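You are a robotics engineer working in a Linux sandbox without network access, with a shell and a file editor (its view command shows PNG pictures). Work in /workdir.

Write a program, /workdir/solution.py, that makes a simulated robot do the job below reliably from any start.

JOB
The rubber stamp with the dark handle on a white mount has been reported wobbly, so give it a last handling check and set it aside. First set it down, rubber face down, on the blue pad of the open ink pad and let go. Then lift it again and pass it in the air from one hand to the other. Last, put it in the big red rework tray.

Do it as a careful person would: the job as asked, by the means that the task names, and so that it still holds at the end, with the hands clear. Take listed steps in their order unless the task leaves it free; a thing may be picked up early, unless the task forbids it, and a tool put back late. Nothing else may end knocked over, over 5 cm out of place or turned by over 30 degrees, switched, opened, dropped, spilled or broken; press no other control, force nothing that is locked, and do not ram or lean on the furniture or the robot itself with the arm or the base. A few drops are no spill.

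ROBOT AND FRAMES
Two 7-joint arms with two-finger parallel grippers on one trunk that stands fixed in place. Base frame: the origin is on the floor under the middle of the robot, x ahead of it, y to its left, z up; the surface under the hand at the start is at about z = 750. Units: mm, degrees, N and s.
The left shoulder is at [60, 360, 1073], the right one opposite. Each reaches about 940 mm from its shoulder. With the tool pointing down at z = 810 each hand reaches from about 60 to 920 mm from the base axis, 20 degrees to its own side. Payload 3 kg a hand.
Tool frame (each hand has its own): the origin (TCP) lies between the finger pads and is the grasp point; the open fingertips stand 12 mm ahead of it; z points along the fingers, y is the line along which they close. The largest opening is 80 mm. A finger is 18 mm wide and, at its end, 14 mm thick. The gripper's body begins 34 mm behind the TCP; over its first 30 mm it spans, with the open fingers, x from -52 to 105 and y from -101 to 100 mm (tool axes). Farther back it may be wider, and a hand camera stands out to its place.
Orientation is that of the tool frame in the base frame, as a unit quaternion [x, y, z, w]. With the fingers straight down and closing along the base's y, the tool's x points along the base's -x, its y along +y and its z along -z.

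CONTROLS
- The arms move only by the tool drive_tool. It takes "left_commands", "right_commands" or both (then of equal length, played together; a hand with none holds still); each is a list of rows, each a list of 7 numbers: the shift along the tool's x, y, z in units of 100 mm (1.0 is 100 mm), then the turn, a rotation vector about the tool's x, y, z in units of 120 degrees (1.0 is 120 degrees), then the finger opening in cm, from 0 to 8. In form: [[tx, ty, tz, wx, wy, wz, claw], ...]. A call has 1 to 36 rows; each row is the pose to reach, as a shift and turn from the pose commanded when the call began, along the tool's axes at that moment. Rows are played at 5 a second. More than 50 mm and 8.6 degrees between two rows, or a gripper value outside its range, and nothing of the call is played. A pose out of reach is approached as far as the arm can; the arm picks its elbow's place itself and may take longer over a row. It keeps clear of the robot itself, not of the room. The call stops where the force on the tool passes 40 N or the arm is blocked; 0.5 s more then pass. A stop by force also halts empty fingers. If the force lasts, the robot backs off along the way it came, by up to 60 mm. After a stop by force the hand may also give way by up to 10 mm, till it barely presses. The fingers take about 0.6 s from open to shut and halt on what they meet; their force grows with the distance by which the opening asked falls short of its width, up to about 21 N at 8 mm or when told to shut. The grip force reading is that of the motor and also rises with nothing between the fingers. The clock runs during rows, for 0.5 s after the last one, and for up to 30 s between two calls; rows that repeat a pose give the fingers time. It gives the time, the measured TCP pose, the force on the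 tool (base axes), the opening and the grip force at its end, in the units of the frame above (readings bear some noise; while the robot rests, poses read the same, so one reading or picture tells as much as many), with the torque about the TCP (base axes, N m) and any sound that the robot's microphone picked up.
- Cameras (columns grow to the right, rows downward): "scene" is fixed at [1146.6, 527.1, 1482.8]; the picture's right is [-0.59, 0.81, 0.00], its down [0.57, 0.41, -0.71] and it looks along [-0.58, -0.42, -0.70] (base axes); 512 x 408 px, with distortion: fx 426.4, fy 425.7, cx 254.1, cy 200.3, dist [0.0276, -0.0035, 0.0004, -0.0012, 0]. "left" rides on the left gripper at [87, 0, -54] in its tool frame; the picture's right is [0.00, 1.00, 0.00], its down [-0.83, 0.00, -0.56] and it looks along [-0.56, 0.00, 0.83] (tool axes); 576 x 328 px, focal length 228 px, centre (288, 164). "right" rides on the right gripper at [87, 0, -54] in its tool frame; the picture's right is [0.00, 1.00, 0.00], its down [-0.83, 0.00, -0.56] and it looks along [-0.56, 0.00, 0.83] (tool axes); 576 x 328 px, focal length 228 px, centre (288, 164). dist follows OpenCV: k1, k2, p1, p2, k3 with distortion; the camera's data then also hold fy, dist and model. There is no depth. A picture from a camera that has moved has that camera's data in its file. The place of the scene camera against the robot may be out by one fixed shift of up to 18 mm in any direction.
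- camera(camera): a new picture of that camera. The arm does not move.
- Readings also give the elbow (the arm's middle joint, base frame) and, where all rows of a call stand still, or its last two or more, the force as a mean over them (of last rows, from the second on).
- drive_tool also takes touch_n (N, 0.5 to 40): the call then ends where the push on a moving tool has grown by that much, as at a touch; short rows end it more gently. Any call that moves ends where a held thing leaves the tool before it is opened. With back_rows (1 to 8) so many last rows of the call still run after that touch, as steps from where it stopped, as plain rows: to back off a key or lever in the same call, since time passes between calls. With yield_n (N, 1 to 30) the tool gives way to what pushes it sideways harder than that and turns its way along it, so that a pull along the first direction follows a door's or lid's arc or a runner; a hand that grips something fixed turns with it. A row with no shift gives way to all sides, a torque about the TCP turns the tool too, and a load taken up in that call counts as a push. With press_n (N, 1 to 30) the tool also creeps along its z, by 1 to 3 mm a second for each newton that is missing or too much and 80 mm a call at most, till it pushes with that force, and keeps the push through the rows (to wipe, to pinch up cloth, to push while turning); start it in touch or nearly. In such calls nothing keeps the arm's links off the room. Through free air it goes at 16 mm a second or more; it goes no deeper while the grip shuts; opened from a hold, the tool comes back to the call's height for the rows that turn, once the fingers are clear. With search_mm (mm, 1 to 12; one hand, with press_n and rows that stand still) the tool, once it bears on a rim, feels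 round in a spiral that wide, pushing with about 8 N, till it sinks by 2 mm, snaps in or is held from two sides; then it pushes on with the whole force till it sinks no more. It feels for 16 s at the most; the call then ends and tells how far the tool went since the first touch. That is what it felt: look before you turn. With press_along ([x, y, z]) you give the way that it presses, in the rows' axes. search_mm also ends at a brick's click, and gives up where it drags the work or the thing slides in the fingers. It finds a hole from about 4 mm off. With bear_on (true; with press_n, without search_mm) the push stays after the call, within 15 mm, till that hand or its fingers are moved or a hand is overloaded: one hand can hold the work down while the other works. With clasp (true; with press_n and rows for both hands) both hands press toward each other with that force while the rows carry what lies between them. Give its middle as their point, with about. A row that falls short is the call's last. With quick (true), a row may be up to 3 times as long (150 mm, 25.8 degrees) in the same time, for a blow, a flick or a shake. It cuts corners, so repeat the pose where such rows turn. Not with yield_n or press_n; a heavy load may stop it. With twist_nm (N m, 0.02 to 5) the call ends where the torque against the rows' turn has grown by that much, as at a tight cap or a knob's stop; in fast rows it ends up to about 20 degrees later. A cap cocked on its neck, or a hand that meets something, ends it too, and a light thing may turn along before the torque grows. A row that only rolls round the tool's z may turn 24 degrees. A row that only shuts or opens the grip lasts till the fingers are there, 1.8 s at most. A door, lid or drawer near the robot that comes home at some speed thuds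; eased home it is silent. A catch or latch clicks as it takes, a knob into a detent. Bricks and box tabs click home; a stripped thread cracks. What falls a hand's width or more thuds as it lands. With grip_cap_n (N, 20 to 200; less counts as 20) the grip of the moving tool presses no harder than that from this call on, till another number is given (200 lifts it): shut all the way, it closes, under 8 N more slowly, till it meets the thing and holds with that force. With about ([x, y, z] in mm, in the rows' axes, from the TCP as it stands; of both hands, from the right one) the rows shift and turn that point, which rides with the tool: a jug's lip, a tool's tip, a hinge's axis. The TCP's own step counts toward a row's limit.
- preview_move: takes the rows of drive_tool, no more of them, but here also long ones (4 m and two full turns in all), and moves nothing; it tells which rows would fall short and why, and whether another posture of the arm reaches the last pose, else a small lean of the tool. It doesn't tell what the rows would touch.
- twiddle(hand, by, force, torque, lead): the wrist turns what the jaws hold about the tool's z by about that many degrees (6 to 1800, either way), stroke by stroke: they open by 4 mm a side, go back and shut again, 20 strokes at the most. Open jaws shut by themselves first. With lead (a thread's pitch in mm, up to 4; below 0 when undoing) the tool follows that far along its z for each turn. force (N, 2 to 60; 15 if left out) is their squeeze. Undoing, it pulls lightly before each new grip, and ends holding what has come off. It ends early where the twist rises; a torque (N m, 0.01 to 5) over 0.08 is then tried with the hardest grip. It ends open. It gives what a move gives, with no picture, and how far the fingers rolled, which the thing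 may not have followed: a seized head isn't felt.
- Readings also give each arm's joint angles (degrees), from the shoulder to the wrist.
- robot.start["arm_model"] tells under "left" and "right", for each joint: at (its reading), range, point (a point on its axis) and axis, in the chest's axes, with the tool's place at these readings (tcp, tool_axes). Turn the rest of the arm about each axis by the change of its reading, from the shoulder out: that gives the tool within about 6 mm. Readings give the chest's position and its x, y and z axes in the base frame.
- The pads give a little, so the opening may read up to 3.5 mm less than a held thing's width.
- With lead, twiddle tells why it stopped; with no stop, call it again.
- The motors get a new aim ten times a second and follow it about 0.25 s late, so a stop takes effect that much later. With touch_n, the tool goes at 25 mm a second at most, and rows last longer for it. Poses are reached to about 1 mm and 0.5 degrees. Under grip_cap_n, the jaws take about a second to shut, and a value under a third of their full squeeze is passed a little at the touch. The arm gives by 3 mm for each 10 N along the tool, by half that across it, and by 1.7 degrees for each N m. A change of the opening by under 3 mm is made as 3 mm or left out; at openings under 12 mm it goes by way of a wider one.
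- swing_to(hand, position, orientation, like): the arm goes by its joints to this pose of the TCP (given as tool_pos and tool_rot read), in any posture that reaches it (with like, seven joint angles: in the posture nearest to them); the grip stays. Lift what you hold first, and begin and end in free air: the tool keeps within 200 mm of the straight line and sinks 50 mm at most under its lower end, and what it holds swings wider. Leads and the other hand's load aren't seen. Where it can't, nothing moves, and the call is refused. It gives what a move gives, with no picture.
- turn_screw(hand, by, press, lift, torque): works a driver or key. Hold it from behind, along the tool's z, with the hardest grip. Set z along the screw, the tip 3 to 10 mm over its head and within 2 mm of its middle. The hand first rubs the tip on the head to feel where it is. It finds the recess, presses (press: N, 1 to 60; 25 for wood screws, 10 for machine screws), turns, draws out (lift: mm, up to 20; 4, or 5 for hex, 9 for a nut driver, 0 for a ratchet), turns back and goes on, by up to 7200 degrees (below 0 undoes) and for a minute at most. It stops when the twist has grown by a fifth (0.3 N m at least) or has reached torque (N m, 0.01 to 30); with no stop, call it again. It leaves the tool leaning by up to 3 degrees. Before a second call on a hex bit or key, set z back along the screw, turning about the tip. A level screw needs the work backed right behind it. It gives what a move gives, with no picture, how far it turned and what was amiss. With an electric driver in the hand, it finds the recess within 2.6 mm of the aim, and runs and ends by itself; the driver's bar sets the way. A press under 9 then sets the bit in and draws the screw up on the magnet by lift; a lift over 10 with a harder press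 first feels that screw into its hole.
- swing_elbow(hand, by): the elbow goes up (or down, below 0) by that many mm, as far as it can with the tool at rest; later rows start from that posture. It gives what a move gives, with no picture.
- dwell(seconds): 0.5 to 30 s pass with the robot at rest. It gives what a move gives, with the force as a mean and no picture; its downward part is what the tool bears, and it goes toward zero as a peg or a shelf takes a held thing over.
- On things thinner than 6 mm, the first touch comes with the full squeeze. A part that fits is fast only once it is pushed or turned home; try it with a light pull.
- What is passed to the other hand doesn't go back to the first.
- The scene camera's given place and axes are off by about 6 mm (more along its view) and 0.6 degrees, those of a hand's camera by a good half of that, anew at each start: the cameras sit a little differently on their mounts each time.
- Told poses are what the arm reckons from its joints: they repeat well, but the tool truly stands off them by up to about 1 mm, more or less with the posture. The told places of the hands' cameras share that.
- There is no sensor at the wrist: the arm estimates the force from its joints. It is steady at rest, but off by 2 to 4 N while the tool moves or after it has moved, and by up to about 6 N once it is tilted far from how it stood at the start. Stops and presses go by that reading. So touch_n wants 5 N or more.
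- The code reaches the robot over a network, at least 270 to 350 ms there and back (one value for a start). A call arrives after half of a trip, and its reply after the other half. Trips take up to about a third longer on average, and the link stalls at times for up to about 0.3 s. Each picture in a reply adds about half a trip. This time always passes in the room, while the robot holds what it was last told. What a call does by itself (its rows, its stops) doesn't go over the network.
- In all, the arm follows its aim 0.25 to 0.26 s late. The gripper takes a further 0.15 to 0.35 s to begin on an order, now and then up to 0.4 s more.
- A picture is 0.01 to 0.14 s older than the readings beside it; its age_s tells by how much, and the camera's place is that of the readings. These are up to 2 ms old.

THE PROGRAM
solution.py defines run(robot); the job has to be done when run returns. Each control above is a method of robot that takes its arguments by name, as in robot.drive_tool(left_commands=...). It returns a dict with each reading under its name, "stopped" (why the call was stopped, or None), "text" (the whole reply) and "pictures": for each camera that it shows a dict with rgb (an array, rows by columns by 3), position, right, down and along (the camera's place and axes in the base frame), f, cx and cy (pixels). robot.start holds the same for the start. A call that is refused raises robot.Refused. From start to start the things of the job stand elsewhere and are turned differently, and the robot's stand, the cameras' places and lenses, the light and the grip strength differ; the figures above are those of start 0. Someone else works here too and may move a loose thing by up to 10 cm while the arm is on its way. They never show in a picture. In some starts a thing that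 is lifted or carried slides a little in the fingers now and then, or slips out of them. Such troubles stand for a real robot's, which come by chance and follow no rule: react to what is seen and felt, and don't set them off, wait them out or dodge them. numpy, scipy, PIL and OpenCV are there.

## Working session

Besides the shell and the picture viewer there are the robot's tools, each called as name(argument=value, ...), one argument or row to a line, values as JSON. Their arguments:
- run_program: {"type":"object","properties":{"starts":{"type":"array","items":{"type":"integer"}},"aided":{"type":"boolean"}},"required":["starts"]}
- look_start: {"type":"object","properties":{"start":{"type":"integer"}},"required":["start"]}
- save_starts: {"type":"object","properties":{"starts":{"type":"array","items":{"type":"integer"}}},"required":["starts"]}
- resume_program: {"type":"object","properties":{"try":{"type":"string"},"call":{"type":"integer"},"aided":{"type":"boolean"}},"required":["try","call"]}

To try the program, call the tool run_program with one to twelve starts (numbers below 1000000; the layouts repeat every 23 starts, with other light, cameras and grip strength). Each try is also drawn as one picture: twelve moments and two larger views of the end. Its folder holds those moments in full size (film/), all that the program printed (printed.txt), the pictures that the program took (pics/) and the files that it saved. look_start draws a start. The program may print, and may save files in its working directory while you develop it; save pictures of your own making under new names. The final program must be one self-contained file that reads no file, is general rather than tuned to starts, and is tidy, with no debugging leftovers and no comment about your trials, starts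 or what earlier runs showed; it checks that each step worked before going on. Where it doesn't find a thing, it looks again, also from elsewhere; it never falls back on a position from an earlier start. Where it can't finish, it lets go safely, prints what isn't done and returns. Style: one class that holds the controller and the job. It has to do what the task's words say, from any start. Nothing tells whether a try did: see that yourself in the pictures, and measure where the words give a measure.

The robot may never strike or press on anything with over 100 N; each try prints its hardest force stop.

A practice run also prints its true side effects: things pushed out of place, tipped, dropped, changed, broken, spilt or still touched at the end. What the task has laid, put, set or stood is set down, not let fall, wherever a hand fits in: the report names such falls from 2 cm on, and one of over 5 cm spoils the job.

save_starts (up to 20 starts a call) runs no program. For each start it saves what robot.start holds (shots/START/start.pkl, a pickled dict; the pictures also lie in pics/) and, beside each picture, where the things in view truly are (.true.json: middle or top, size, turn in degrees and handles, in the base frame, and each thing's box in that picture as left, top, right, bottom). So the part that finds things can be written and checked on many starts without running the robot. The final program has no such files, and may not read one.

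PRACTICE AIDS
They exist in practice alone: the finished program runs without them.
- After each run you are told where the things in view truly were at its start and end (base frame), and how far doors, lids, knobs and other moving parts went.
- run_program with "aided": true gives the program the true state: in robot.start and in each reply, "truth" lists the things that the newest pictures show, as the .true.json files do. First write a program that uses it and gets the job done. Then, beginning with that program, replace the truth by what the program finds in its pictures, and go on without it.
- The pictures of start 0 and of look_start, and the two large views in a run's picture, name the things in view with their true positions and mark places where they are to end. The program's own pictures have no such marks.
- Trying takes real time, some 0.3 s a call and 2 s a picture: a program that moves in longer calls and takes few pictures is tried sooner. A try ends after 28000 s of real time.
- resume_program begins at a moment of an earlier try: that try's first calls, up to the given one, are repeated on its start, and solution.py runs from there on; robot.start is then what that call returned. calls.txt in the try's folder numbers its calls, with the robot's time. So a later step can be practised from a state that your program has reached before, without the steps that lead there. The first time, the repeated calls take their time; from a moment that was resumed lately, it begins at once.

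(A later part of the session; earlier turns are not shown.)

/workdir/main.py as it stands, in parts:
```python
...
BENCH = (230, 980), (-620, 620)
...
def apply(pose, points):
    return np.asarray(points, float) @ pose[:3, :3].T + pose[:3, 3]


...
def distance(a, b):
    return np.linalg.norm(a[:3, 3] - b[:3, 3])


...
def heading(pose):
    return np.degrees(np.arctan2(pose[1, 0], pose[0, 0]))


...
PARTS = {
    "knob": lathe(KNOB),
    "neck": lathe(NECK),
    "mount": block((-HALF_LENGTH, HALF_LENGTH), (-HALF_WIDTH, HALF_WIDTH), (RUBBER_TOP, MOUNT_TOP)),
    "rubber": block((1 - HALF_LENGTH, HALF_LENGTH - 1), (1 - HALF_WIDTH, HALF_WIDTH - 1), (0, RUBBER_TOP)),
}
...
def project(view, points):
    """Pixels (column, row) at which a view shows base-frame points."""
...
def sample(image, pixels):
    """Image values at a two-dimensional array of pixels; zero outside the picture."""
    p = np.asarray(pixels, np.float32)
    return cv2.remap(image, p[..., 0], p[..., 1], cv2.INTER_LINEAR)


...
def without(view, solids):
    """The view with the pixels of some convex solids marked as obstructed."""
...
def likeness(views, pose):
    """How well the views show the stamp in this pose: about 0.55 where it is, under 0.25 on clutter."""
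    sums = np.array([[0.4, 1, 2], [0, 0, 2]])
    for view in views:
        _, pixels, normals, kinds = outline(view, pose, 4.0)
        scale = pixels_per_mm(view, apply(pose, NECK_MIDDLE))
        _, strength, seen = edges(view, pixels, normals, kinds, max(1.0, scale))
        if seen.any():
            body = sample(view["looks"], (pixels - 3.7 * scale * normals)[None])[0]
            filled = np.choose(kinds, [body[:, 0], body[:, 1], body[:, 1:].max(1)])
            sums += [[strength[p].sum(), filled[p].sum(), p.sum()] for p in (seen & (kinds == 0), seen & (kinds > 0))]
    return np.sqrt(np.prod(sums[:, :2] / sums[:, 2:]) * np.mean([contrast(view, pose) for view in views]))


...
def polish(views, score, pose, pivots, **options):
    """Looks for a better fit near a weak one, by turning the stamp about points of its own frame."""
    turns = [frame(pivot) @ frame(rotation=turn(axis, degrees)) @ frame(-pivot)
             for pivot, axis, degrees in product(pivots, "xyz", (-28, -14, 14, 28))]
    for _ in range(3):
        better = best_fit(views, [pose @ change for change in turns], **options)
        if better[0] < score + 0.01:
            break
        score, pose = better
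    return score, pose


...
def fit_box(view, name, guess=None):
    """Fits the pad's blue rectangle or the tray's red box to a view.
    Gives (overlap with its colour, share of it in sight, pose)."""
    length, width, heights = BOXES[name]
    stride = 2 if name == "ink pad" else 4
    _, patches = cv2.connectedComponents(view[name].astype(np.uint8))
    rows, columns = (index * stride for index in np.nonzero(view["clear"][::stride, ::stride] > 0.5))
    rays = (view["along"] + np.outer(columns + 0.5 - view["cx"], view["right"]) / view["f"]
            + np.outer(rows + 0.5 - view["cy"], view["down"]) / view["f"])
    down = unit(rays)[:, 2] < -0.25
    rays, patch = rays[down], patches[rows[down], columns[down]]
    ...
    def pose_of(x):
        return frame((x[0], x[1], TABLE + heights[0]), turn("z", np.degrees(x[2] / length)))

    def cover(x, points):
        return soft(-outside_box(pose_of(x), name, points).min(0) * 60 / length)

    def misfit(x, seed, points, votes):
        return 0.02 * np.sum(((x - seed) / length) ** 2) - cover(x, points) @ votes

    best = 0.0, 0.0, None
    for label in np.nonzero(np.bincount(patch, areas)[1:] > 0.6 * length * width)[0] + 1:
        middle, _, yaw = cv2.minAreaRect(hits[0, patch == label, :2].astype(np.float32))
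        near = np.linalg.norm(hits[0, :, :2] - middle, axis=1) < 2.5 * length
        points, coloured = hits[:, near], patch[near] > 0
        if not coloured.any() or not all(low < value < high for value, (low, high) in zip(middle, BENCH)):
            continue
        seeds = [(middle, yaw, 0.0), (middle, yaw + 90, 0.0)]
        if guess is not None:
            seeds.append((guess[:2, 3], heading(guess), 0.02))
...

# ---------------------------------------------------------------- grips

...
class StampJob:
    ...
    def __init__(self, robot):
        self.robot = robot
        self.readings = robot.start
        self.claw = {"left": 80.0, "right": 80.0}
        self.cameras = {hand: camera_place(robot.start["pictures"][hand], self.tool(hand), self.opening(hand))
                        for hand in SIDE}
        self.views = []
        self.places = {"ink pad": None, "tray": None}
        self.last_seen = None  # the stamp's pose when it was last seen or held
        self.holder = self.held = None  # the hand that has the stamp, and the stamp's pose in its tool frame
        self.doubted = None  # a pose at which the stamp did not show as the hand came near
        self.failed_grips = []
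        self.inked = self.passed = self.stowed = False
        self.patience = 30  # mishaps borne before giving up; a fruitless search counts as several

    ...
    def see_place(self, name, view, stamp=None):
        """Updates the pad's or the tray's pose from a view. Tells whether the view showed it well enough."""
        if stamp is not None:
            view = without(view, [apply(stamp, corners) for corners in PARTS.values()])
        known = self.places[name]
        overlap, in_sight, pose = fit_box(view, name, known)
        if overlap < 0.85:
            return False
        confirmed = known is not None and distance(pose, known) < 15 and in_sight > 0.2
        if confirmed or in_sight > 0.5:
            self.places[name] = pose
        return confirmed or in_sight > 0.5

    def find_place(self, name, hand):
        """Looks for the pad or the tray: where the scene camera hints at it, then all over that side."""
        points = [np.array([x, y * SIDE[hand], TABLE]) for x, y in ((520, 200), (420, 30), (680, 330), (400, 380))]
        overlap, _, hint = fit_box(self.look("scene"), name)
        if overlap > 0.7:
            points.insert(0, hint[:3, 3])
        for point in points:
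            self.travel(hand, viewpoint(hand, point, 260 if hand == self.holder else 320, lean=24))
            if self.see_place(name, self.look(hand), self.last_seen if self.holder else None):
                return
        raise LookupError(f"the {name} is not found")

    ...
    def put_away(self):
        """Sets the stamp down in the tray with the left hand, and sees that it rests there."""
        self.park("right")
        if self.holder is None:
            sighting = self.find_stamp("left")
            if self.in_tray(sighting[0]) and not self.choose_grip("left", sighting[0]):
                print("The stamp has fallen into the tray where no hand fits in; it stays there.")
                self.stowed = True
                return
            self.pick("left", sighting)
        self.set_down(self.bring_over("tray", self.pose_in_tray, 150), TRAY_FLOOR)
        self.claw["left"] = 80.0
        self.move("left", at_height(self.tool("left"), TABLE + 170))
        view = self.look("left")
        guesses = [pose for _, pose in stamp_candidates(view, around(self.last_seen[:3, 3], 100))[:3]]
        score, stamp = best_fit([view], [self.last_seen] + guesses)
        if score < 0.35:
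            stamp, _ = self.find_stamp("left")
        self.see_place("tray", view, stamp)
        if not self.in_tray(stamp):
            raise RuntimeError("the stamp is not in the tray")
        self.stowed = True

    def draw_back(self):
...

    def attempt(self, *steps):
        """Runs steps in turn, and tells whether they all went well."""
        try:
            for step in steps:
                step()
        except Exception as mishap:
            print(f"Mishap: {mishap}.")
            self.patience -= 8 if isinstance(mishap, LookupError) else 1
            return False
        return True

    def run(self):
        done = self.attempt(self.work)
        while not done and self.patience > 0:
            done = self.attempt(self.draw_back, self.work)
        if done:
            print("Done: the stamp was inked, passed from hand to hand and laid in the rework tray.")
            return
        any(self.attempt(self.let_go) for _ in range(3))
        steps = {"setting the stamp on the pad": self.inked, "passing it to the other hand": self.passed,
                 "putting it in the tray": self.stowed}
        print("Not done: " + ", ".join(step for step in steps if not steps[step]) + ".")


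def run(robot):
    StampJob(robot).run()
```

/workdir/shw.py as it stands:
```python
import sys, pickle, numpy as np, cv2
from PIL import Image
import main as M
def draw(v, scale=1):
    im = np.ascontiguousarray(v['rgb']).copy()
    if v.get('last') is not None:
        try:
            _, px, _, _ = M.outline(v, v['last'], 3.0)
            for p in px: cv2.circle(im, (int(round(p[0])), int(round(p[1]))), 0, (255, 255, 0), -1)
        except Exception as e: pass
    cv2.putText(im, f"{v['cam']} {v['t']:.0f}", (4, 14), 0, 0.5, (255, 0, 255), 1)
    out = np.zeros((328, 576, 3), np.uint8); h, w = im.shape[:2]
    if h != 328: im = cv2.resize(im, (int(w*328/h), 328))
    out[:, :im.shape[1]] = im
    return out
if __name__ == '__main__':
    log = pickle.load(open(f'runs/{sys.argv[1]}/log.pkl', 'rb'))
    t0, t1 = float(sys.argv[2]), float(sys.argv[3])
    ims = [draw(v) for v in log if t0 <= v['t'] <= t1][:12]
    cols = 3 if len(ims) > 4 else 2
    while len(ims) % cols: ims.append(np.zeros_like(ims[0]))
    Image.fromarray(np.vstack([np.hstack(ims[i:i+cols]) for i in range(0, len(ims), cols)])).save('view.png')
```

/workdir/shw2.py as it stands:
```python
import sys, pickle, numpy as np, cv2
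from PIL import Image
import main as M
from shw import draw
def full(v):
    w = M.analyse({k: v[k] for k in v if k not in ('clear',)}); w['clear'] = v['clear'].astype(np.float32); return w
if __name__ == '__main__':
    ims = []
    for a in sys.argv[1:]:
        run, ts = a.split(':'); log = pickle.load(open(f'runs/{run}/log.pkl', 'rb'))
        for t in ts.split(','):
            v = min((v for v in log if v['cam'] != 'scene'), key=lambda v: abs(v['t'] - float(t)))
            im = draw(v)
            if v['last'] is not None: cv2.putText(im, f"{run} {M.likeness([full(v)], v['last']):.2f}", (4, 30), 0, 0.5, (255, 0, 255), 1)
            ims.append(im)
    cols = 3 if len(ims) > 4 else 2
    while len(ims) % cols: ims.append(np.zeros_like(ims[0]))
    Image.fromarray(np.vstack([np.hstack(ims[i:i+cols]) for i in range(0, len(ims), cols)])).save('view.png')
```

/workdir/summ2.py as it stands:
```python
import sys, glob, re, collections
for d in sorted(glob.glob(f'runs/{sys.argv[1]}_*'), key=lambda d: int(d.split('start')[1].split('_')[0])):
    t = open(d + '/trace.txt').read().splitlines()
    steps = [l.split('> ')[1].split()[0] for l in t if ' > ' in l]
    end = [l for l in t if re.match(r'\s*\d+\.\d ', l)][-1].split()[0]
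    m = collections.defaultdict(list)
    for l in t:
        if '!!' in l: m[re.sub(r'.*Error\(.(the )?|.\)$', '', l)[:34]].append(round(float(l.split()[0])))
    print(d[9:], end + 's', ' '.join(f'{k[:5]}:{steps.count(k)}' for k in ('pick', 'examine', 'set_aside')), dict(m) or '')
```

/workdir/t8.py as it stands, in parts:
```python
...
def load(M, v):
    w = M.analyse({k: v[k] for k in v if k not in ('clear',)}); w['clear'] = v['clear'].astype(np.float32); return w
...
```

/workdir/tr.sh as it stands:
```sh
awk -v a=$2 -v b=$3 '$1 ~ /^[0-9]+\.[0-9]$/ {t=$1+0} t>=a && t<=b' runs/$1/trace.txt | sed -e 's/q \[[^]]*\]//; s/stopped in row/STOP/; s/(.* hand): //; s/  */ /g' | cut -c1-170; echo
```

run_program(
  starts=[100,101,102,103,104,105,106,107,108,109,110,111],
)

```text
start 100: the program ran to its end; ended at 103 s after 57 calls; force stops 0; side effects: none; picture: runs/014_start100/film.png
truly, at the start (base frame, mm): rubber stamp middle [438.0, -122.0, 787.0], turned 118.0 degrees; ink pad top [588.0, -190.0, 764.0], turned 154.0 degrees; rework tray middle [766.0, 287.0, 785.0], turned -174.0 degrees; ink pad middle [572.0, -222.0, 758.0], turned 154.0 degrees; bench brush middle [700.0, -380.0, 767.0], turned -90.0 degrees; marker pen middle [760.0, -130.0, 759.0], turned -172.0 degrees; parts scale tare button middle [694.0, -35.0, 769.0], slid to -0.0 (shut 0.0, open 2.0); flux cleaner wick pot middle [890.0, -250.0, 799.0], turned 180.0 degrees; lot book middle [705.0, -520.0, 753.0], turned -90.0 degrees; parts scale middle [780.0, 20.0, 759.0], turned -90.0 degrees
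truly, at the end (base frame, mm): rubber stamp middle [767.0, 264.0, 767.0], turned 6.0 degrees; ink pad top [588.0, -190.0, 764.0], turned 154.0 degrees; rework tray middle [766.0, 287.0, 785.0], turned -174.0 degrees; parts scale middle [780.0, 20.0, 759.0], turned -90.0 degrees; parts scale tare button middle [694.0, -35.0, 769.0], slid to -0.0 (shut 0.0, open 2.0); bench brush middle [700.0, -380.0, 767.0], turned -90.0 degrees; brass standoff middle [1029.0, 40.0, 767.0], turned 169.0 degrees; ink pad middle [572.0, -222.0, 758.0], turned 154.0 degrees; brass standoff middle [1029.0, 19.0, 767.0], turned -173.0 degrees; brass standoff middle [1065.0, 41.0, 767.0], turned 160.0 degrees; brass standoff middle [1029.0, -2.0, 767.0], turned -155.0 degrees; steel parts dish middle [1050.0, 20.0, 771.0], turned 180.0 degrees; lot book middle [705.0, -520.0, 753.0], turned -90.0 degrees; brass standoff middle [1065.0, 20.0, 767.0], turned 178.0 degrees; brass standoff middle [1065.0, -1.0, 767.0], turned -164.0 degrees
truly, parts that move: parts scale tare button slides from 0 (shut) to 2 (open) mm: -0 at the start, -0 to -0 on the way, -0 at the end
Done: the stamp was inked, passed from hand to hand and laid in the rework tray.

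start 101: the program ran to its end; ended at 305 s after 168 calls; force stops 0; side effects: none; picture: runs/014_start101/film.png
truly, at the start (base frame, mm): rubber stamp middle [467.0, -318.0, 787.0], turned -81.0 degrees; ink pad top [506.0, 27.0, 764.0], turned -124.0 degrees; rework tray middle [634.0, 380.0, 785.0], turned 93.0 degrees; bench brush middle [750.0, -330.0, 767.0], turned -90.0 degrees; marker pen middle [810.0, -80.0, 759.0], turned -172.0 degrees; ink pad middle [536.0, 7.0, 758.0], turned -124.0 degrees; parts scale tare button middle [744.0, 15.0, 769.0], slid to -0.0 (shut 0.0, open 2.0); flux cleaner wick pot middle [940.0, -200.0, 799.0], turned 180.0 degrees; lot book middle [755.0, -470.0, 753.0], turned -90.0 degrees
truly, at the end (base frame, mm): rubber stamp middle [635.0, 356.0, 767.0], turned -177.0 degrees; ink pad top [506.0, 27.0, 764.0], turned -124.0 degrees; rework tray middle [634.0, 380.0, 785.0], turned 93.0 degrees; parts scale middle [830.0, 70.0, 759.0], turned -90.0 degrees; parts scale tare button middle [744.0, 15.0, 769.0], slid to -0.0 (shut 0.0, open 2.0); ink pad middle [536.0, 7.0, 758.0], turned -124.0 degrees; bench brush middle [750.0, -330.0, 767.0], turned -90.0 degrees
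truly, parts that move: parts scale tare button slides from 0 (shut) to 2 (open) mm: -0 at the start, -0 to -0 on the way, -0 at the end
Done: the stamp was inked, passed from hand to hand and laid in the rework tray.

start 102: the program ran to its end; ended at 135 s after 75 calls; force stops 0; side effects: none; picture: runs/014_start102/film.png
truly, at the start (base frame, mm): rubber stamp middle [500.0, -21.0, 787.0], turned 167.0 degrees; ink pad top [642.0, -212.0, 764.0], turned 3.0 degrees; rework tray middle [599.0, 410.0, 785.0], turned -161.0 degrees; ink pad middle [640.0, -177.0, 758.0], turned 3.0 degrees; bench brush middle [750.0, -330.0, 767.0], turned -90.0 degrees; parts scale tare button middle [744.0, 15.0, 769.0], slid to -0.0 (shut 0.0, open 2.0); marker pen middle [810.0, -80.0, 759.0], turned -172.0 degrees
truly, at the end (base frame, mm): rubber stamp middle [610.0, 381.0, 767.0], turned 18.0 degrees; ink pad top [642.0, -212.0, 764.0], turned 3.0 degrees; rework tray middle [599.0, 410.0, 785.0], turned -161.0 degrees; ink pad middle [640.0, -177.0, 758.0], turned 3.0 degrees; parts scale middle [830.0, 70.0, 759.0], turned -90.0 degrees; bench brush middle [750.0, -330.0, 767.0], turned -90.0 degrees; parts scale tare button middle [744.0, 15.0, 769.0], slid to -0.0 (shut 0.0, open 2.0)
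truly, parts that move: parts scale tare button slides from 0 (shut) to 2 (open) mm: -0 at the start, -0 to -0 on the way, -0 at the end
Done: the stamp was inked, passed from hand to hand and laid in the rework tray.

start 103: the program ran to its end; ended at 105 s after 59 calls; force stops 0; side effects: none; picture: runs/014_start103/film.png
truly, at the start (base frame, mm): rubber stamp middle [462.0, -378.0, 787.0], turned 129.0 degrees; ink pad top [523.0, -246.0, 764.0], turned 51.0 degrees; rework tray middle [591.0, 283.0, 785.0], turned 4.0 degrees; ink pad middle [495.0, -223.0, 758.0], turned 51.0 degrees; bench brush middle [700.0, -380.0, 767.0], turned -90.0 degrees; parts scale tare button middle [694.0, -35.0, 769.0], slid to -0.0 (shut 0.0, open 2.0); lot book middle [705.0, -520.0, 753.0], turned -90.0 degrees
truly, at the end (base frame, mm): rubber stamp middle [593.0, 244.0, 767.0], turned 4.0 degrees; ink pad top [523.0, -246.0, 764.0], turned 51.0 degrees; rework tray middle [591.0, 283.0, 785.0], turned 4.0 degrees; parts scale middle [780.0, 20.0, 759.0], turned -90.0 degrees; parts scale tare button middle [694.0, -35.0, 769.0], slid to -0.0 (shut 0.0, open 2.0); ink pad middle [495.0, -223.0, 758.0], turned 51.0 degrees; bench brush middle [700.0, -380.0, 767.0], turned -90.0 degrees; lot book middle [705.0, -520.0, 753.0], turned -90.0 degrees
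truly, parts that move: parts scale tare button slides from 0 (shut) to 2 (open) mm: -0 at the start, -0 to -0 on the way, -0 at the end
Done: the stamp was inked, passed from hand to hand and laid in the rework tray.

start 104: the program ran to its end; ended at 131 s after 81 calls; force stops 0; side effects: none; picture: runs/014_start104/film.png
truly, at the start (base frame, mm): rubber stamp middle [356.0, -305.0, 787.0], turned 110.0 degrees; ink pad top [495.0, -26.0, 764.0], turned -34.0 degrees; rework tray middle [552.0, 361.0, 785.0], turned 168.0 degrees; bench brush middle [650.0, -380.0, 767.0], turned -90.0 degrees; marker pen middle [710.0, -130.0, 759.0], turned -172.0 degrees; flux cleaner wick pot middle [840.0, -250.0, 799.0], turned 180.0 degrees; parts scale tare button middle [644.0, -35.0, 769.0], slid to -0.0 (shut 0.0, open 2.0)
truly, at the end (base frame, mm): rubber stamp middle [574.0, 355.0, 767.0], turned -102.0 degrees; ink pad top [495.0, -26.0, 764.0], turned -34.0 degrees; rework tray middle [552.0, 361.0, 785.0], turned 168.0 degrees; bench brush middle [650.0, -380.0, 767.0], turned -90.0 degrees; lot book middle [655.0, -520.0, 753.0], turned -90.0 degrees; ink pad middle [515.0, 4.0, 758.0], turned -34.0 degrees; parts scale middle [730.0, 20.0, 759.0], turned -90.0 degrees; parts scale tare button middle [644.0, -35.0, 769.0], slid to -0.0 (shut 0.0, open 2.0)
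truly, parts that move: parts scale tare button slides from 0 (shut) to 2 (open) mm: -0 at the start, -0 to -0 on the way, -0 at the end
Done: the stamp was inked, passed from hand to hand and laid in the rework tray.

start 105: the program ran to its end; ended at 95 s after 57 calls; force stops 0; side effects: none; picture: runs/014_start105/film.png
truly, at the start (base frame, mm): rubber stamp middle [617.0, -397.0, 787.0], turned -55.0 degrees; ink pad top [541.0, -254.0, 764.0], turned 9.0 degrees; rework tray middle [563.0, 357.0, 785.0], turned -11.0 degrees; bench brush middle [700.0, -380.0, 767.0], turned -90.0 degrees; ink pad middle [535.0, -218.0, 758.0], turned 9.0 degrees; lot book middle [705.0, -520.0, 753.0], turned -90.0 degrees; parts scale tare button middle [694.0, -35.0, 769.0], slid to -0.0 (shut 0.0, open 2.0); marker pen middle [760.0, -130.0, 759.0], turned -172.0 degrees; parts scale middle [780.0, 20.0, 759.0], turned -90.0 degrees; flux cleaner wick pot middle [890.0, -250.0, 799.0], turned 180.0 degrees
truly, at the end (base frame, mm): rubber stamp middle [590.0, 353.0, 767.0], turned 79.0 degrees; ink pad top [541.0, -254.0, 764.0], turned 9.0 degrees; rework tray middle [563.0, 357.0, 785.0], turned -11.0 degrees; ink pad middle [535.0, -218.0, 758.0], turned 9.0 degrees; bench brush middle [700.0, -380.0, 767.0], turned -90.0 degrees; lot book middle [705.0, -520.0, 753.0], turned -90.0 degrees; parts scale middle [780.0, 20.0, 759.0], turned -90.0 degrees; parts scale tare button middle [694.0, -35.0, 769.0], slid to -0.0 (shut 0.0, open 2.0)
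truly, parts that move: parts scale tare button slides from 0 (shut) to 2 (open) mm: -0 at the start, -0 to -0 on the way, -0 at the end
Done: the stamp was inked, passed from hand to hand and laid in the rework tray.

start 106: the program ran to its end; ended at 142 s after 84 calls; force stops 0; side effects: none; picture: runs/014_start106/film.png
truly, at the start (base frame, mm): rubber stamp middle [544.0, -207.0, 787.0], turned -99.0 degrees; ink pad top [409.0, 26.0, 764.0], turned -40.0 degrees; rework tray middle [612.0, 384.0, 785.0], turned 172.0 degrees; parts scale tare button middle [644.0, -35.0, 769.0], slid to -0.0 (shut 0.0, open 2.0); marker pen middle [710.0, -130.0, 759.0], turned -172.0 degrees; parts scale middle [730.0, 20.0, 759.0], turned -90.0 degrees; ink pad middle [432.0, 54.0, 758.0], turned -40.0 degrees; flux cleaner wick pot middle [840.0, -250.0, 799.0], turned 180.0 degrees; bench brush middle [650.0, -380.0, 767.0], turned -90.0 degrees
truly, at the end (base frame, mm): rubber stamp middle [640.0, 380.0, 767.0], turned 82.0 degrees; ink pad top [409.0, 26.0, 764.0], turned -40.0 degrees; rework tray middle [612.0, 384.0, 785.0], turned 172.0 degrees; bench brush middle [650.0, -380.0, 767.0], turned -90.0 degrees; lot book middle [655.0, -520.0, 753.0], turned -90.0 degrees; parts scale middle [730.0, 20.0, 759.0], turned -90.0 degrees; ink pad middle [432.0, 54.0, 758.0], turned -40.0 degrees; parts scale tare button middle [644.0, -35.0, 769.0], slid to -0.0 (shut 0.0, open 2.0)
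truly, parts that move: parts scale tare button slides from 0 (shut) to 2 (open) mm: -0 at the start, -0 to -0 on the way, -0 at the end
Done: the stamp was inked, passed from hand to hand and laid in the rework tray.

start 107: the program ran to its end; ended at 102 s after 57 calls; force stops 0; side effects: none; picture: runs/014_start107/film.png
truly, at the start (base frame, mm): rubber stamp middle [334.0, -256.0, 787.0], turned -134.0 degrees; ink pad top [324.0, -94.0, 764.0], turned -17.0 degrees; rework tray middle [647.0, 402.0, 785.0], turned 10.0 degrees; flux cleaner wick pot middle [740.0, -200.0, 799.0], turned -180.0 degrees; bench brush middle [550.0, -330.0, 767.0], turned -90.0 degrees; marker pen middle [610.0, -80.0, 759.0], turned -172.0 degrees; parts scale middle [630.0, 70.0, 759.0], turned -90.0 degrees; parts scale tare button middle [544.0, 15.0, 769.0], slid to -0.0 (shut 0.0, open 2.0); lot book middle [555.0, -470.0, 753.0], turned -90.0 degrees
truly, at the end (base frame, mm): rubber stamp middle [670.0, 405.0, 767.0], turned 100.0 degrees; ink pad top [324.0, -94.0, 764.0], turned -17.0 degrees; rework tray middle [647.0, 402.0, 785.0], turned 10.0 degrees; bench brush middle [550.0, -330.0, 767.0], turned -90.0 degrees; lot book middle [555.0, -470.0, 753.0], turned -90.0 degrees; parts scale middle [630.0, 70.0, 759.0], turned -90.0 degrees; brass standoff middle [879.0, 91.0, 767.0], turned 169.0 degrees; parts scale tare button middle [544.0, 15.0, 769.0], slid to -0.0 (shut 0.0, open 2.0); brass standoff middle [879.0, 70.0, 767.0], turned -173.0 degrees; brass standoff middle [915.0, 91.0, 767.0], turned 160.0 degrees; steel parts dish middle [900.0, 70.0, 771.0], turned 180.0 degrees; brass standoff middle [879.0, 49.0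, 767.0], turned -155.0 degrees
truly, parts that move: parts scale tare button slides from 0 (shut) to 2 (open) mm: -0 at the start, -0 to -0 on the way, -0 at the end
Done: the stamp was inked, passed from hand to hand and laid in the rework tray.

start 108: the program ran to its end; ended at 102 s after 58 calls; force stops 0; side effects: none; picture: runs/014_start108/film.png
truly, at the start (base frame, mm): rubber stamp middle [405.0, -315.0, 787.0], turned -72.0 degrees; rework tray middle [527.0, 303.0, 785.0], turned -174.0 degrees; bench brush middle [700.0, -380.0, 767.0], turned -90.0 degrees; marker pen middle [760.0, -130.0, 759.0], turned -172.0 degrees; flux cleaner wick pot middle [890.0, -250.0, 799.0], turned 180.0 degrees; lot book middle [705.0, -520.0, 753.0], turned -90.0 degrees; parts scale middle [780.0, 20.0, 759.0], turned -90.0 degrees; parts scale tare button middle [694.0, -35.0, 769.0], slid to -0.0 (shut 0.0, open 2.0); ink pad middle [511.0, -50.0, 758.0], turned -76.0 degrees
truly, at the end (base frame, mm): rubber stamp middle [530.0, 274.0, 767.0], turned 4.0 degrees; ink pad top [476.0, -59.0, 764.0], turned -76.0 degrees; rework tray middle [527.0, 303.0, 785.0], turned -174.0 degrees; ink pad middle [511.0, -50.0, 758.0], turned -76.0 degrees; bench brush middle [700.0, -380.0, 767.0], turned -90.0 degrees; parts scale tare button middle [694.0, -35.0, 769.0], slid to -0.0 (shut 0.0, open 2.0); parts scale middle [780.0, 20.0, 759.0], turned -90.0 degrees; lot book middle [705.0, -520.0, 753.0], turned -90.0 degrees
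truly, parts that move: parts scale tare button slides from 0 (shut) to 2 (open) mm: -0 at the start, -0 to -0 on the way, -0 at the end
Done: the stamp was inked, passed from hand to hand and laid in the rework tray.

start 109: the program ran to its end; ended at 103 s after 58 calls; force stops 0; side effects: none; picture: runs/014_start109/film.png
truly, at the start (base frame, mm): rubber stamp middle [483.0, -124.0, 787.0], turned 137.0 degrees; ink pad top [616.0, -298.0, 764.0], turned 33.0 degrees; rework tray middle [687.0, 345.0, 785.0], turned -87.0 degrees; ink pad middle [597.0, -267.0, 758.0], turned 33.0 degrees; parts scale tare button middle [744.0, -35.0, 769.0], slid to -0.0 (shut 0.0, open 2.0); bench brush middle [750.0, -380.0, 767.0], turned -90.0 degrees
truly, at the end (base frame, mm): rubber stamp middle [689.0, 319.0, 767.0], turned 4.0 degrees; ink pad top [616.0, -298.0, 764.0], turned 33.0 degrees; rework tray middle [687.0, 345.0, 785.0], turned -87.0 degrees; ink pad middle [597.0, -267.0, 758.0], turned 33.0 degrees; parts scale middle [830.0, 20.0, 759.0], turned -90.0 degrees; parts scale tare button middle [744.0, -35.0, 769.0], slid to -0.0 (shut 0.0, open 2.0); bench brush middle [750.0, -380.0, 767.0], turned -90.0 degrees
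truly, parts that move: parts scale tare button slides from 0 (shut) to 2 (open) mm: -0 at the start, -0 to -0 on the way, -0 at the end
Done: the stamp was inked, passed from hand to hand and laid in the rework tray.

start 110: the program ran to its end; ended at 103 s after 58 calls; force stops 0; side effects: none; picture: runs/014_start110/film.png
truly, at the start (base frame, mm): rubber stamp middle [550.0, -242.0, 787.0], turned 19.0 degrees; ink pad top [489.0, -12.0, 764.0], turned 158.0 degrees; rework tray middle [544.0, 370.0, 785.0], turned -1.0 degrees; ink pad middle [475.0, -46.0, 758.0], turned 158.0 degrees; parts scale tare button middle [644.0, -35.0, 769.0], slid to -0.0 (shut 0.0, open 2.0); marker pen middle [710.0, -130.0, 759.0], turned -172.0 degrees; bench brush middle [650.0, -380.0, 767.0], turned -90.0 degrees; parts scale middle [730.0, 20.0, 759.0], turned -90.0 degrees; flux cleaner wick pot middle [840.0, -250.0, 799.0], turned -180.0 degrees
truly, at the end (base frame, mm): rubber stamp middle [542.0, 337.0, 767.0], turned -2.0 degrees; ink pad top [489.0, -12.0, 764.0], turned 158.0 degrees; rework tray middle [544.0, 370.0, 785.0], turned -1.0 degrees; bench brush middle [650.0, -380.0, 767.0], turned -90.0 degrees; lot book middle [655.0, -520.0, 753.0], turned -90.0 degrees; parts scale middle [730.0, 20.0, 759.0], turned -90.0 degrees; ink pad middle [475.0, -46.0, 758.0], turned 158.0 degrees; parts scale tare button middle [644.0, -35.0, 769.0], slid to -0.0 (shut 0.0, open 2.0)
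truly, parts that move: parts scale tare button slides from 0 (shut) to 2 (open) mm: -0 at the start, -0 to -0 on the way, -0 at the end
Done: the stamp was inked, passed from hand to hand and laid in the rework tray.

start 111: the program ran to its end; ended at 108 s after 57 calls; force stops 0; side effects: none; picture: runs/014_start111/film.png
truly, at the start (base frame, mm): rubber stamp middle [491.0, -412.0, 787.0], turned -31.0 degrees; ink pad top [530.0, -106.0, 764.0], turned 134.0 degrees; rework tray middle [641.0, 374.0, 785.0], turned -171.0 degrees; ink pad middle [504.0, -131.0, 758.0], turned 134.0 degrees; bench brush middle [650.0, -380.0, 767.0], turned -90.0 degrees; parts scale tare button middle [644.0, -35.0, 769.0], slid to -0.0 (shut 0.0, open 2.0); marker pen middle [710.0, -130.0, 759.0], turned -172.0 degrees; lot book middle [655.0, -520.0, 753.0], turned -90.0 degrees; parts scale middle [730.0, 20.0, 759.0], turned -90.0 degrees; flux cleaner wick pot middle [840.0, -250.0, 799.0], turned 180.0 degrees
truly, at the end (base frame, mm): rubber stamp middle [645.0, 347.0, 767.0], turned 9.0 degrees; ink pad top [530.0, -106.0, 764.0], turned 134.0 degrees; rework tray middle [641.0, 374.0, 785.0], turned -171.0 degrees; bench brush middle [650.0, -380.0, 767.0], turned -90.0 degrees; parts scale middle [730.0, 20.0, 759.0], turned -90.0 degrees; lot book middle [655.0, -520.0, 753.0], turned -90.0 degrees; ink pad middle [504.0, -131.0, 758.0], turned 134.0 degrees; parts scale tare button middle [644.0, -35.0, 769.0], slid to -0.0 (shut 0.0, open 2.0)
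truly, parts that move: parts scale tare button slides from 0 (shut) to 2 (open) mm: -0 at the start, -0 to -0 on the way, -0 at the end
Done: the stamp was inked, passed from hand to hand and laid in the rework tray.
```

```bash
cd /workdir && python3 summ2.py 014; grep -h '!!\| > ' runs/014_start101/trace.txt | cut -c1-80 | tr -s ' ' | tr '\n' ';'
```

```text
start100 101.9s pick:2 exami:1 set_a:0 
start101 304.6s pick:8 exami:7 set_a:3 {'stamp slipped out of the fingers': [33, 158], 'stamp is no longer where it was': [93, 121]}
start102 134.1s pick:3 exami:2 set_a:0 {'stamp slipped out of the fingers': [88]}
start103 104.5s pick:2 exami:1 set_a:0 
start104 130.0s pick:3 exami:2 set_a:0 {'pad is not seen under the stamp': [44]}
start105 93.9s pick:2 exami:1 set_a:0 
start106 141.0s pick:3 exami:2 set_a:1 {'stamp has slid in the fingers': [57]}
start107 101.4s pick:2 exami:1 set_a:0 
start108 101.4s pick:2 exami:1 set_a:0 
start109 102.0s pick:2 exami:1 set_a:0 
start110 102.0s pick:2 exami:1 set_a:0 
start111 106.8s pick:2 exami:1 set_a:0 
 2.1 > find_place tray left; 7.8 > ink; 7.8 > find_stamp right; 10.0 > examine right; 18.2 > pick right; 31.0 > bring_over ink pad 47; 33.0 !! RuntimeError('the stamp slipped out of the fingers'); 33.0 > draw_back; 36.6 > ink; 36.6 > find_stamp right; 38.2 > examine right; 46.0 > pick right; 58.3 > set_aside; 63.3 > set_down 750.0; 76.2 > find_stamp right; 77.9 > examine right; 85.8 > pick right; 93.0 !! RuntimeError('the stamp is no longer where it was'); 93.0 > draw_back; 97.3 > ink; 97.3 > find_stamp right; 102.4 > examine right; 110.2 > pick right; 121.1 !! RuntimeError('the stamp is no longer where it was'); 121.1 > draw_back; 125.2 > ink; 125.2 > find_stamp right; 132.0 > examine right; 139.6 > pick right; 153.7 > set_aside;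 158.3 !! RuntimeError('the stamp slipped out of the fingers'); 158.3 > draw_back; 161.9 > ink; 161.9 > find_stamp right; 165.7 > examine right; 173.2 > pick right; 186.1 > set_aside; 192.8 > set_down 750.0; 208.8 > find_stamp right; 210.5 > examine right; 218.1 > pick right; 229.5 > bring_over ink pad 47; 234.7 > set_down 764.0; 246.6 > hand_over; 246.6 > pick right; 280.7 > put_away; 285.5 > bring_over tray 150; 291.2 > set_down 753.5;
```

View /workdir/runs/014_start101/film.png

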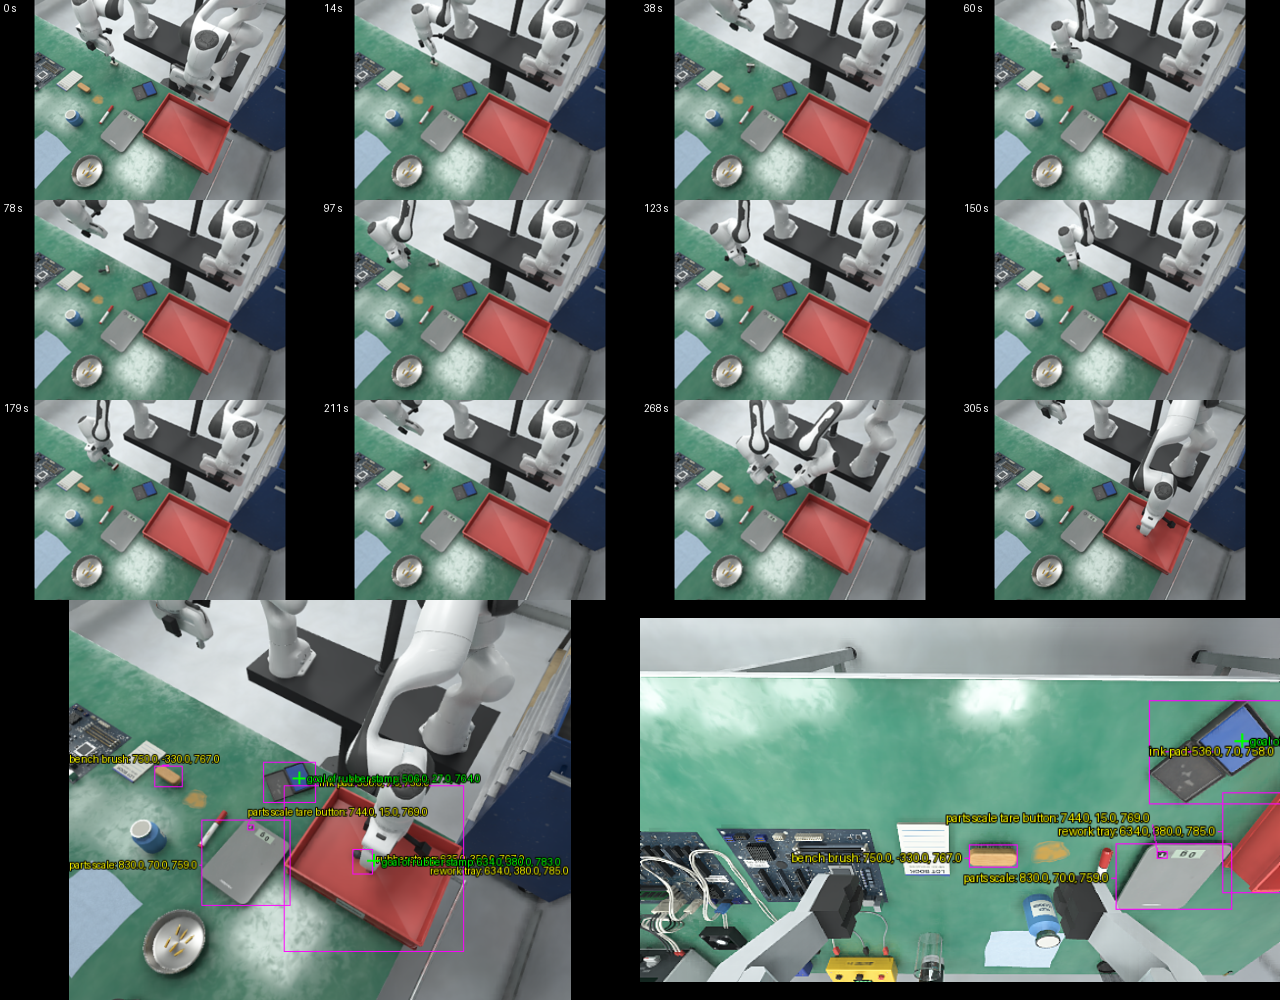

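```bash
cd /workdir && ./tr.sh 014_start101 85 122 | cut -c1-170 | grep -v ' n=' ; ./tr.sh 014_start104 30 45 | cut -c1-150| grep -v ' n='; python3 shw2.py 014_start101:85.8,93,110.2,121.1 014_start104:33,44
```

```text
 stamp [ 532.3 -312.5 760.3] tilt 89 grip ('right', 'knob', 'lean', 20, 'tostand', 69, (0.78), (0.0))
 85.8 > pick right
 stamp [ 532.3 -312.5 760.3] tilt 89 grip ('right', 'knob', 'lean', 20, 'tostand', 69, (0.78), (0.0))
 93.0 !! RuntimeError('the stamp is no longer where it was')
 93.0 > draw_back
 97.3 > ink
 97.3 > find_stamp right
 see ink pad 1.0 1.0 ([509.0, 24.0], -125)
 102.4 > examine right
 stamp [ 447.6 -296.3 760.1] tilt 89 grip ('right', 'knob', 'lean', 20, 'tostand', 69, (0.77), (0.2))
 110.2 > pick right
 stamp [ 447.6 -296.3 760.1] tilt 89 grip ('right', 'knob', 'lean', 20, 'tostand', 69, (0.77), (0.2))
 121.1 !! RuntimeError('the stamp is no longer where it was')
 121.1 > draw_back

 held: knob [ 0.6 0.4 -1.1] axis [12. 0.1] x [0.25, 0.97, 0.05] like 0.53 
 see ink pad 0.99 0.68 ([494.0, -27.0], 146)
 33.4 > set_down 764.0
 see ink pad 0.99 0.19 ([297.0, 125.0], 91)
 44.0 !! RuntimeError('the pad is not seen under the stamp')
 44.0 > draw_back
```

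View /workdir/view.png

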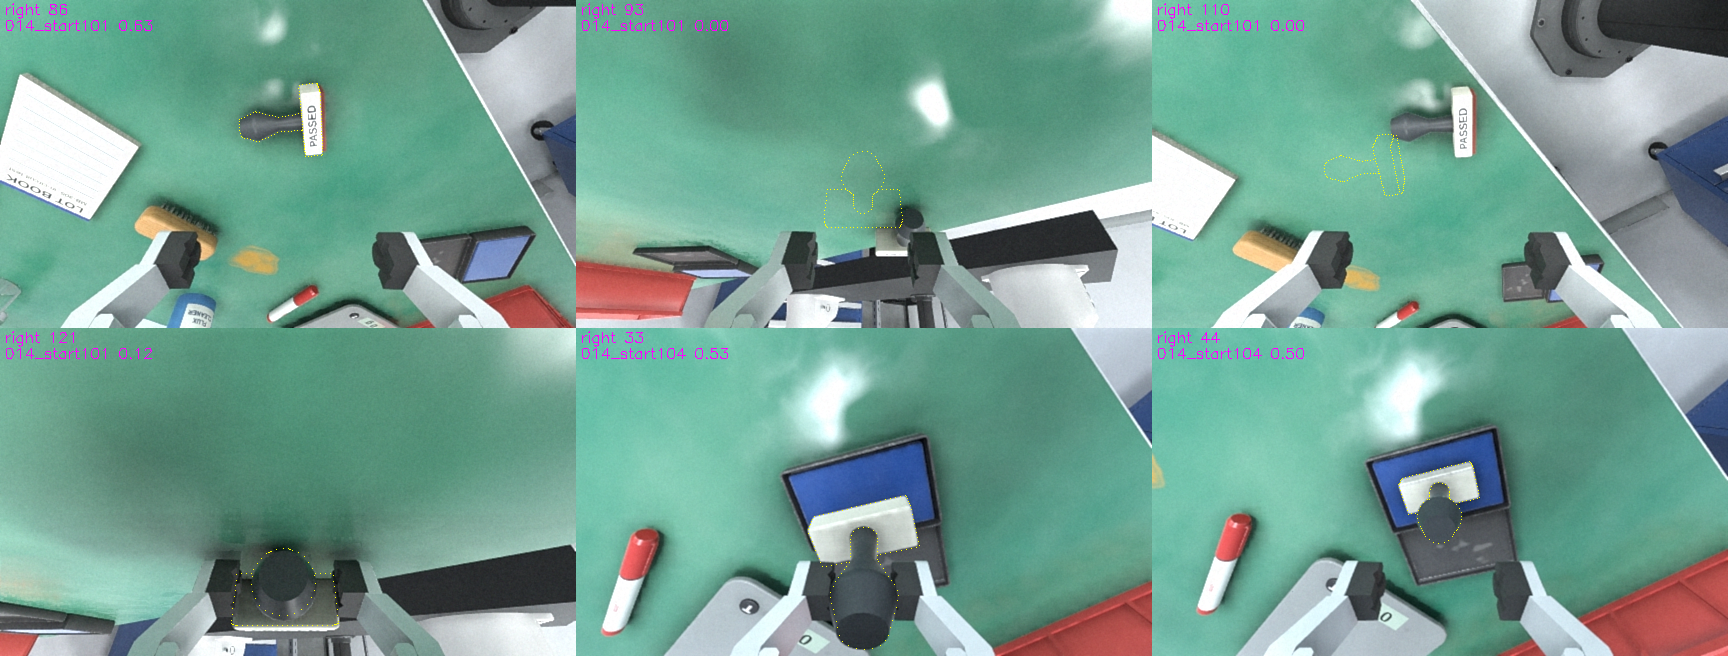

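```bash
cd /workdir && python3 - <<'E'
s = open('main.py').read()
old = s[s.index("    best = 0.0, 0.0, None\n"):s.index("# ---------------------------------------------------------------- grips")]
new = '''    best, best_rank = (0.0, 0.0, None), 0.0
    for label in np.nonzero(np.bincount(patch, areas)[1:] > 0.6 * length * width)[0] + 1:
        middle, _, yaw = cv2.minAreaRect(hits[0, patch == label, :2].astype(np.float32))
        near = np.linalg.norm(hits[0, :, :2] - middle, axis=1) < 2.5 * length
        points, coloured = hits[:, near], patch[near] > 0
        if not coloured.any() or not all(low < value < high for value, (low, high) in zip(middle, BENCH)):
            continue
        seeds = [(middle, yaw, 0.0), (middle, yaw + 90, 0.0)]
        if guess is not None:
            seeds.append((guess[:2, 3], heading(guess), 0.02))
        for position, yaw, trust in seeds:
            seed = np.r_[position, np.radians(yaw) * length]
            options = {"initial_simplex": seed + np.eye(4, 3) * length / 5, "xatol": 0.3, "fatol": 1e-3}
            x = minimize(misfit, seed, (seed, points, (2.0 * coloured - 1) / coloured.sum()), "Nelder-Mead",
                         options=options).x
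            inside = cover(x, points) > 0.5
            overlap = (inside & coloured).sum() / (inside | coloured).sum() + trust
            in_sight = sample(view["clear"], project(view, apply(pose_of(x), face)[None])).mean()
            rank = overlap + 0.25 * min(in_sight, 0.55)
            if rank > best_rank:
                best, best_rank = (overlap, in_sight, pose_of(x)), rank
    return best


'''
s = s.replace(old, new)
open('main.py','w').write(s)
E
cat > t10.py <<'E'
import pickle, numpy as np, glob, cv2, main as M, main_v3 as O
cv2.setNumThreads(1)
from shw2 import full
from multiprocessing import Pool
def job(run):
    out=[]
    for v in pickle.load(open(run+'/log.pkl','rb')):
        if v['cam']=='scene': continue
        w = full(v)
        if v['last'] is not None: w = M.without(w, [M.apply(v['last'], c) for c in M.PARTS.values()])
        for name in ('ink pad','tray'):
            if (name=='tray') != (v['cam']=='left'): continue
            k = v['places'][name]
            a, b = O.fit_box(w, name, k), M.fit_box(w, name, k)
            if a[2] is not None and M.distance(a[2], b[2]) > 3 and max(a[0], b[0]) > 0.85:
                out.append((run[5:], v['t'], name, None if k is None else k[:2,3].round().tolist(), [(round(float(x[0]),2), round(float(x[1]),2), x[2][:2,3].round().tolist()) for x in (a,b)]))
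    return out
for r in sum(Pool(2).map(job, sorted(glob.glob('runs/014*')), 1), []): print(*r)
E
time python3 t10.py
```

```text
014_start101 291.2 tray [634.0, 382.0] [(1.01, 0.41, [634.0, 384.0]), (0.99, 0.51, [634.0, 374.0])]
014_start104 44.0 ink pad [494.0, -27.0] [(0.99, 0.19, [297.0, 125.0]), (0.99, 0.62, [495.0, -27.0])]
014_start104 118.6 tray [549.0, 361.0] [(1.01, 0.4, [549.0, 361.0]), (0.99, 0.48, [572.0, 356.0])]
014_start106 128.8 tray [612.0, 386.0] [(1.01, 0.4, [612.0, 384.0]), (0.99, 0.49, [636.0, 381.0])]
014_start107 89.1 tray [646.0, 401.0] [(1.01, 0.4, [645.0, 400.0]), (0.99, 0.49, [658.0, 402.0])]
real	0m58.463s
user	1m55.693s
sys	0m0.233s
```

```bash
cd /workdir && python3 - <<'E'
s = open('main.py').read()
s = s.replace('''            rank = overlap + 0.25 * min(in_sight, 0.55)
            if rank > best_rank:
                best, best_rank = (overlap, in_sight, pose_of(x)), rank
    return best
''', '''            confirms = guess is not None and distance(pose_of(x), guess) < 15
            fits.append((overlap, overlap > 0.85 and in_sight > (0.2 if confirms else 0.5), pose_of(x)))
    return max(fits, key=lambda fit: fit[0] + 0.1 * fit[1])
''').replace("    best, best_rank = (0.0, 0.0, None), 0.0\n", "    fits = [(0.0, False, None)]\n")
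s = s.replace('''    Gives (overlap with its colour, share of it in sight, pose)."""''', '''    Gives (overlap with its colour, whether enough of it shows to rely on, pose)."""''')
old = s[s.index("        known = self.places[name]\n"):s.index("    def find_place")]
s = s.replace(old, '''        _, reliable, pose = fit_box(view, name, self.places[name])
        if reliable:
            self.places[name] = pose
        return reliable

''')
open('main.py','w').write(s)
E
python3 t10.py; awk 'length > 120' main.py; python3 -m pyflakes main.py 2>&1 | head
```

```text
014_start104 44.0 ink pad [494.0, -27.0] [(0.99, 0.19, [297.0, 125.0]), (0.99, 1.0, [495.0, -27.0])]
python3.13: No module named pyflakes
```

```bash
cd /workdir && python3 - <<'E'
s = open('main.py').read()
s = s.replace("self.inked = self.passed = self.stowed = False", "self.inked = self.passed = False")
s = s.replace('''it stays there.")
                self.stowed = True
''', '''it stays there.")
''')
s = s.replace('''            raise RuntimeError("the stamp is not in the tray")
        self.stowed = True
''', '''            raise RuntimeError("the stamp is not in the tray")
''')
s = s.replace('''            print("Done: the stamp was inked, passed from hand to hand and laid in the rework tray.")
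''', '''            print("Done: the stamp stood on the ink pad, was passed from hand to hand and is in the rework tray.")
''')
s = s.replace('''        any(self.attempt(self.let_go) for _ in range(3))
''', '''        for _ in range(3):
            if self.attempt(self.let_go):
                break
''')
s = s.replace('''"putting it in the tray": self.stowed}''', '''"putting it in the tray": False}''')
s = s.replace("    sums = np.array([[0.4, 1, 2], [0, 0, 2]])\n", "    sums = np.array([[0.4, 1, 2], [0, 0, 2]])  # edge, colour and count, for the handle (may be hidden) and the mount\n")
s = s.replace('''    def attempt(self, *steps):
        """Runs steps in turn, and tells whether they all went well."""''', '''    def attempt(self, *steps):
        """Runs steps in turn, and tells whether they all went well. A fruitless search raises LookupError."""''')
open('main.py','w').write(s)
import ast, re, collections
t = ast.parse(s)
names = [n.name for n in ast.walk(t) if isinstance(n, (ast.FunctionDef, ast.ClassDef))] + [x.id for n in t.body if isinstance(n, ast.Assign) for x in ast.walk(n) if isinstance(x, ast.Name) and isinstance(x.ctx, ast.Store)]
print('unused:', [n for n in names if len(re.findall(r'\b'+n+r'\b', s)) < 2])
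for f in ast.walk(t):
    if isinstance(f, ast.FunctionDef):
        st = {x.id for x in ast.walk(f) if isinstance(x, ast.Name) and isinstance(x.ctx, ast.Store)} | {a.arg for a in f.args.args}
        ld = {x.id for x in ast.walk(f) if isinstance(x, ast.Name) and isinstance(x.ctx, ast.Load)}
        if st - ld - {'_'}: print(f.name, st - ld - {'_'})
print([i+1 for i,l in enumerate(s.splitlines()) if len(l) > 120])
E
cat main.py hook.py > solution.py && python3 -c "import solution" && rm -f trace.txt; tail -32 main.py
```

```text
unused: ['__init__']
[]
            self.set_aside()
        for hand in SIDE:
            self.park(hand)

    def attempt(self, *steps):
        """Runs steps in turn, and tells whether they all went well. A fruitless search raises LookupError."""
        try:
            for step in steps:
                step()
        except Exception as mishap:
            print(f"Mishap: {mishap}.")
            self.patience -= 8 if isinstance(mishap, LookupError) else 1
            return False
        return True

    def run(self):
        done = self.attempt(self.work)
        while not done and self.patience > 0:
            done = self.attempt(self.draw_back, self.work)
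        if done:
            print("Done: the stamp stood on the ink pad, was passed from hand to hand and is in the rework tray.")
            return
        for _ in range(3):
            if self.attempt(self.let_go):
                break
        steps = {"setting the stamp on the pad": self.inked, "passing it to the other hand": self.passed,
                 "putting it in the tray": False}
        print("Not done: " + ", ".join(step for step in steps if not steps[step]) + ".")


def run(robot):
    StampJob(robot).run()
```

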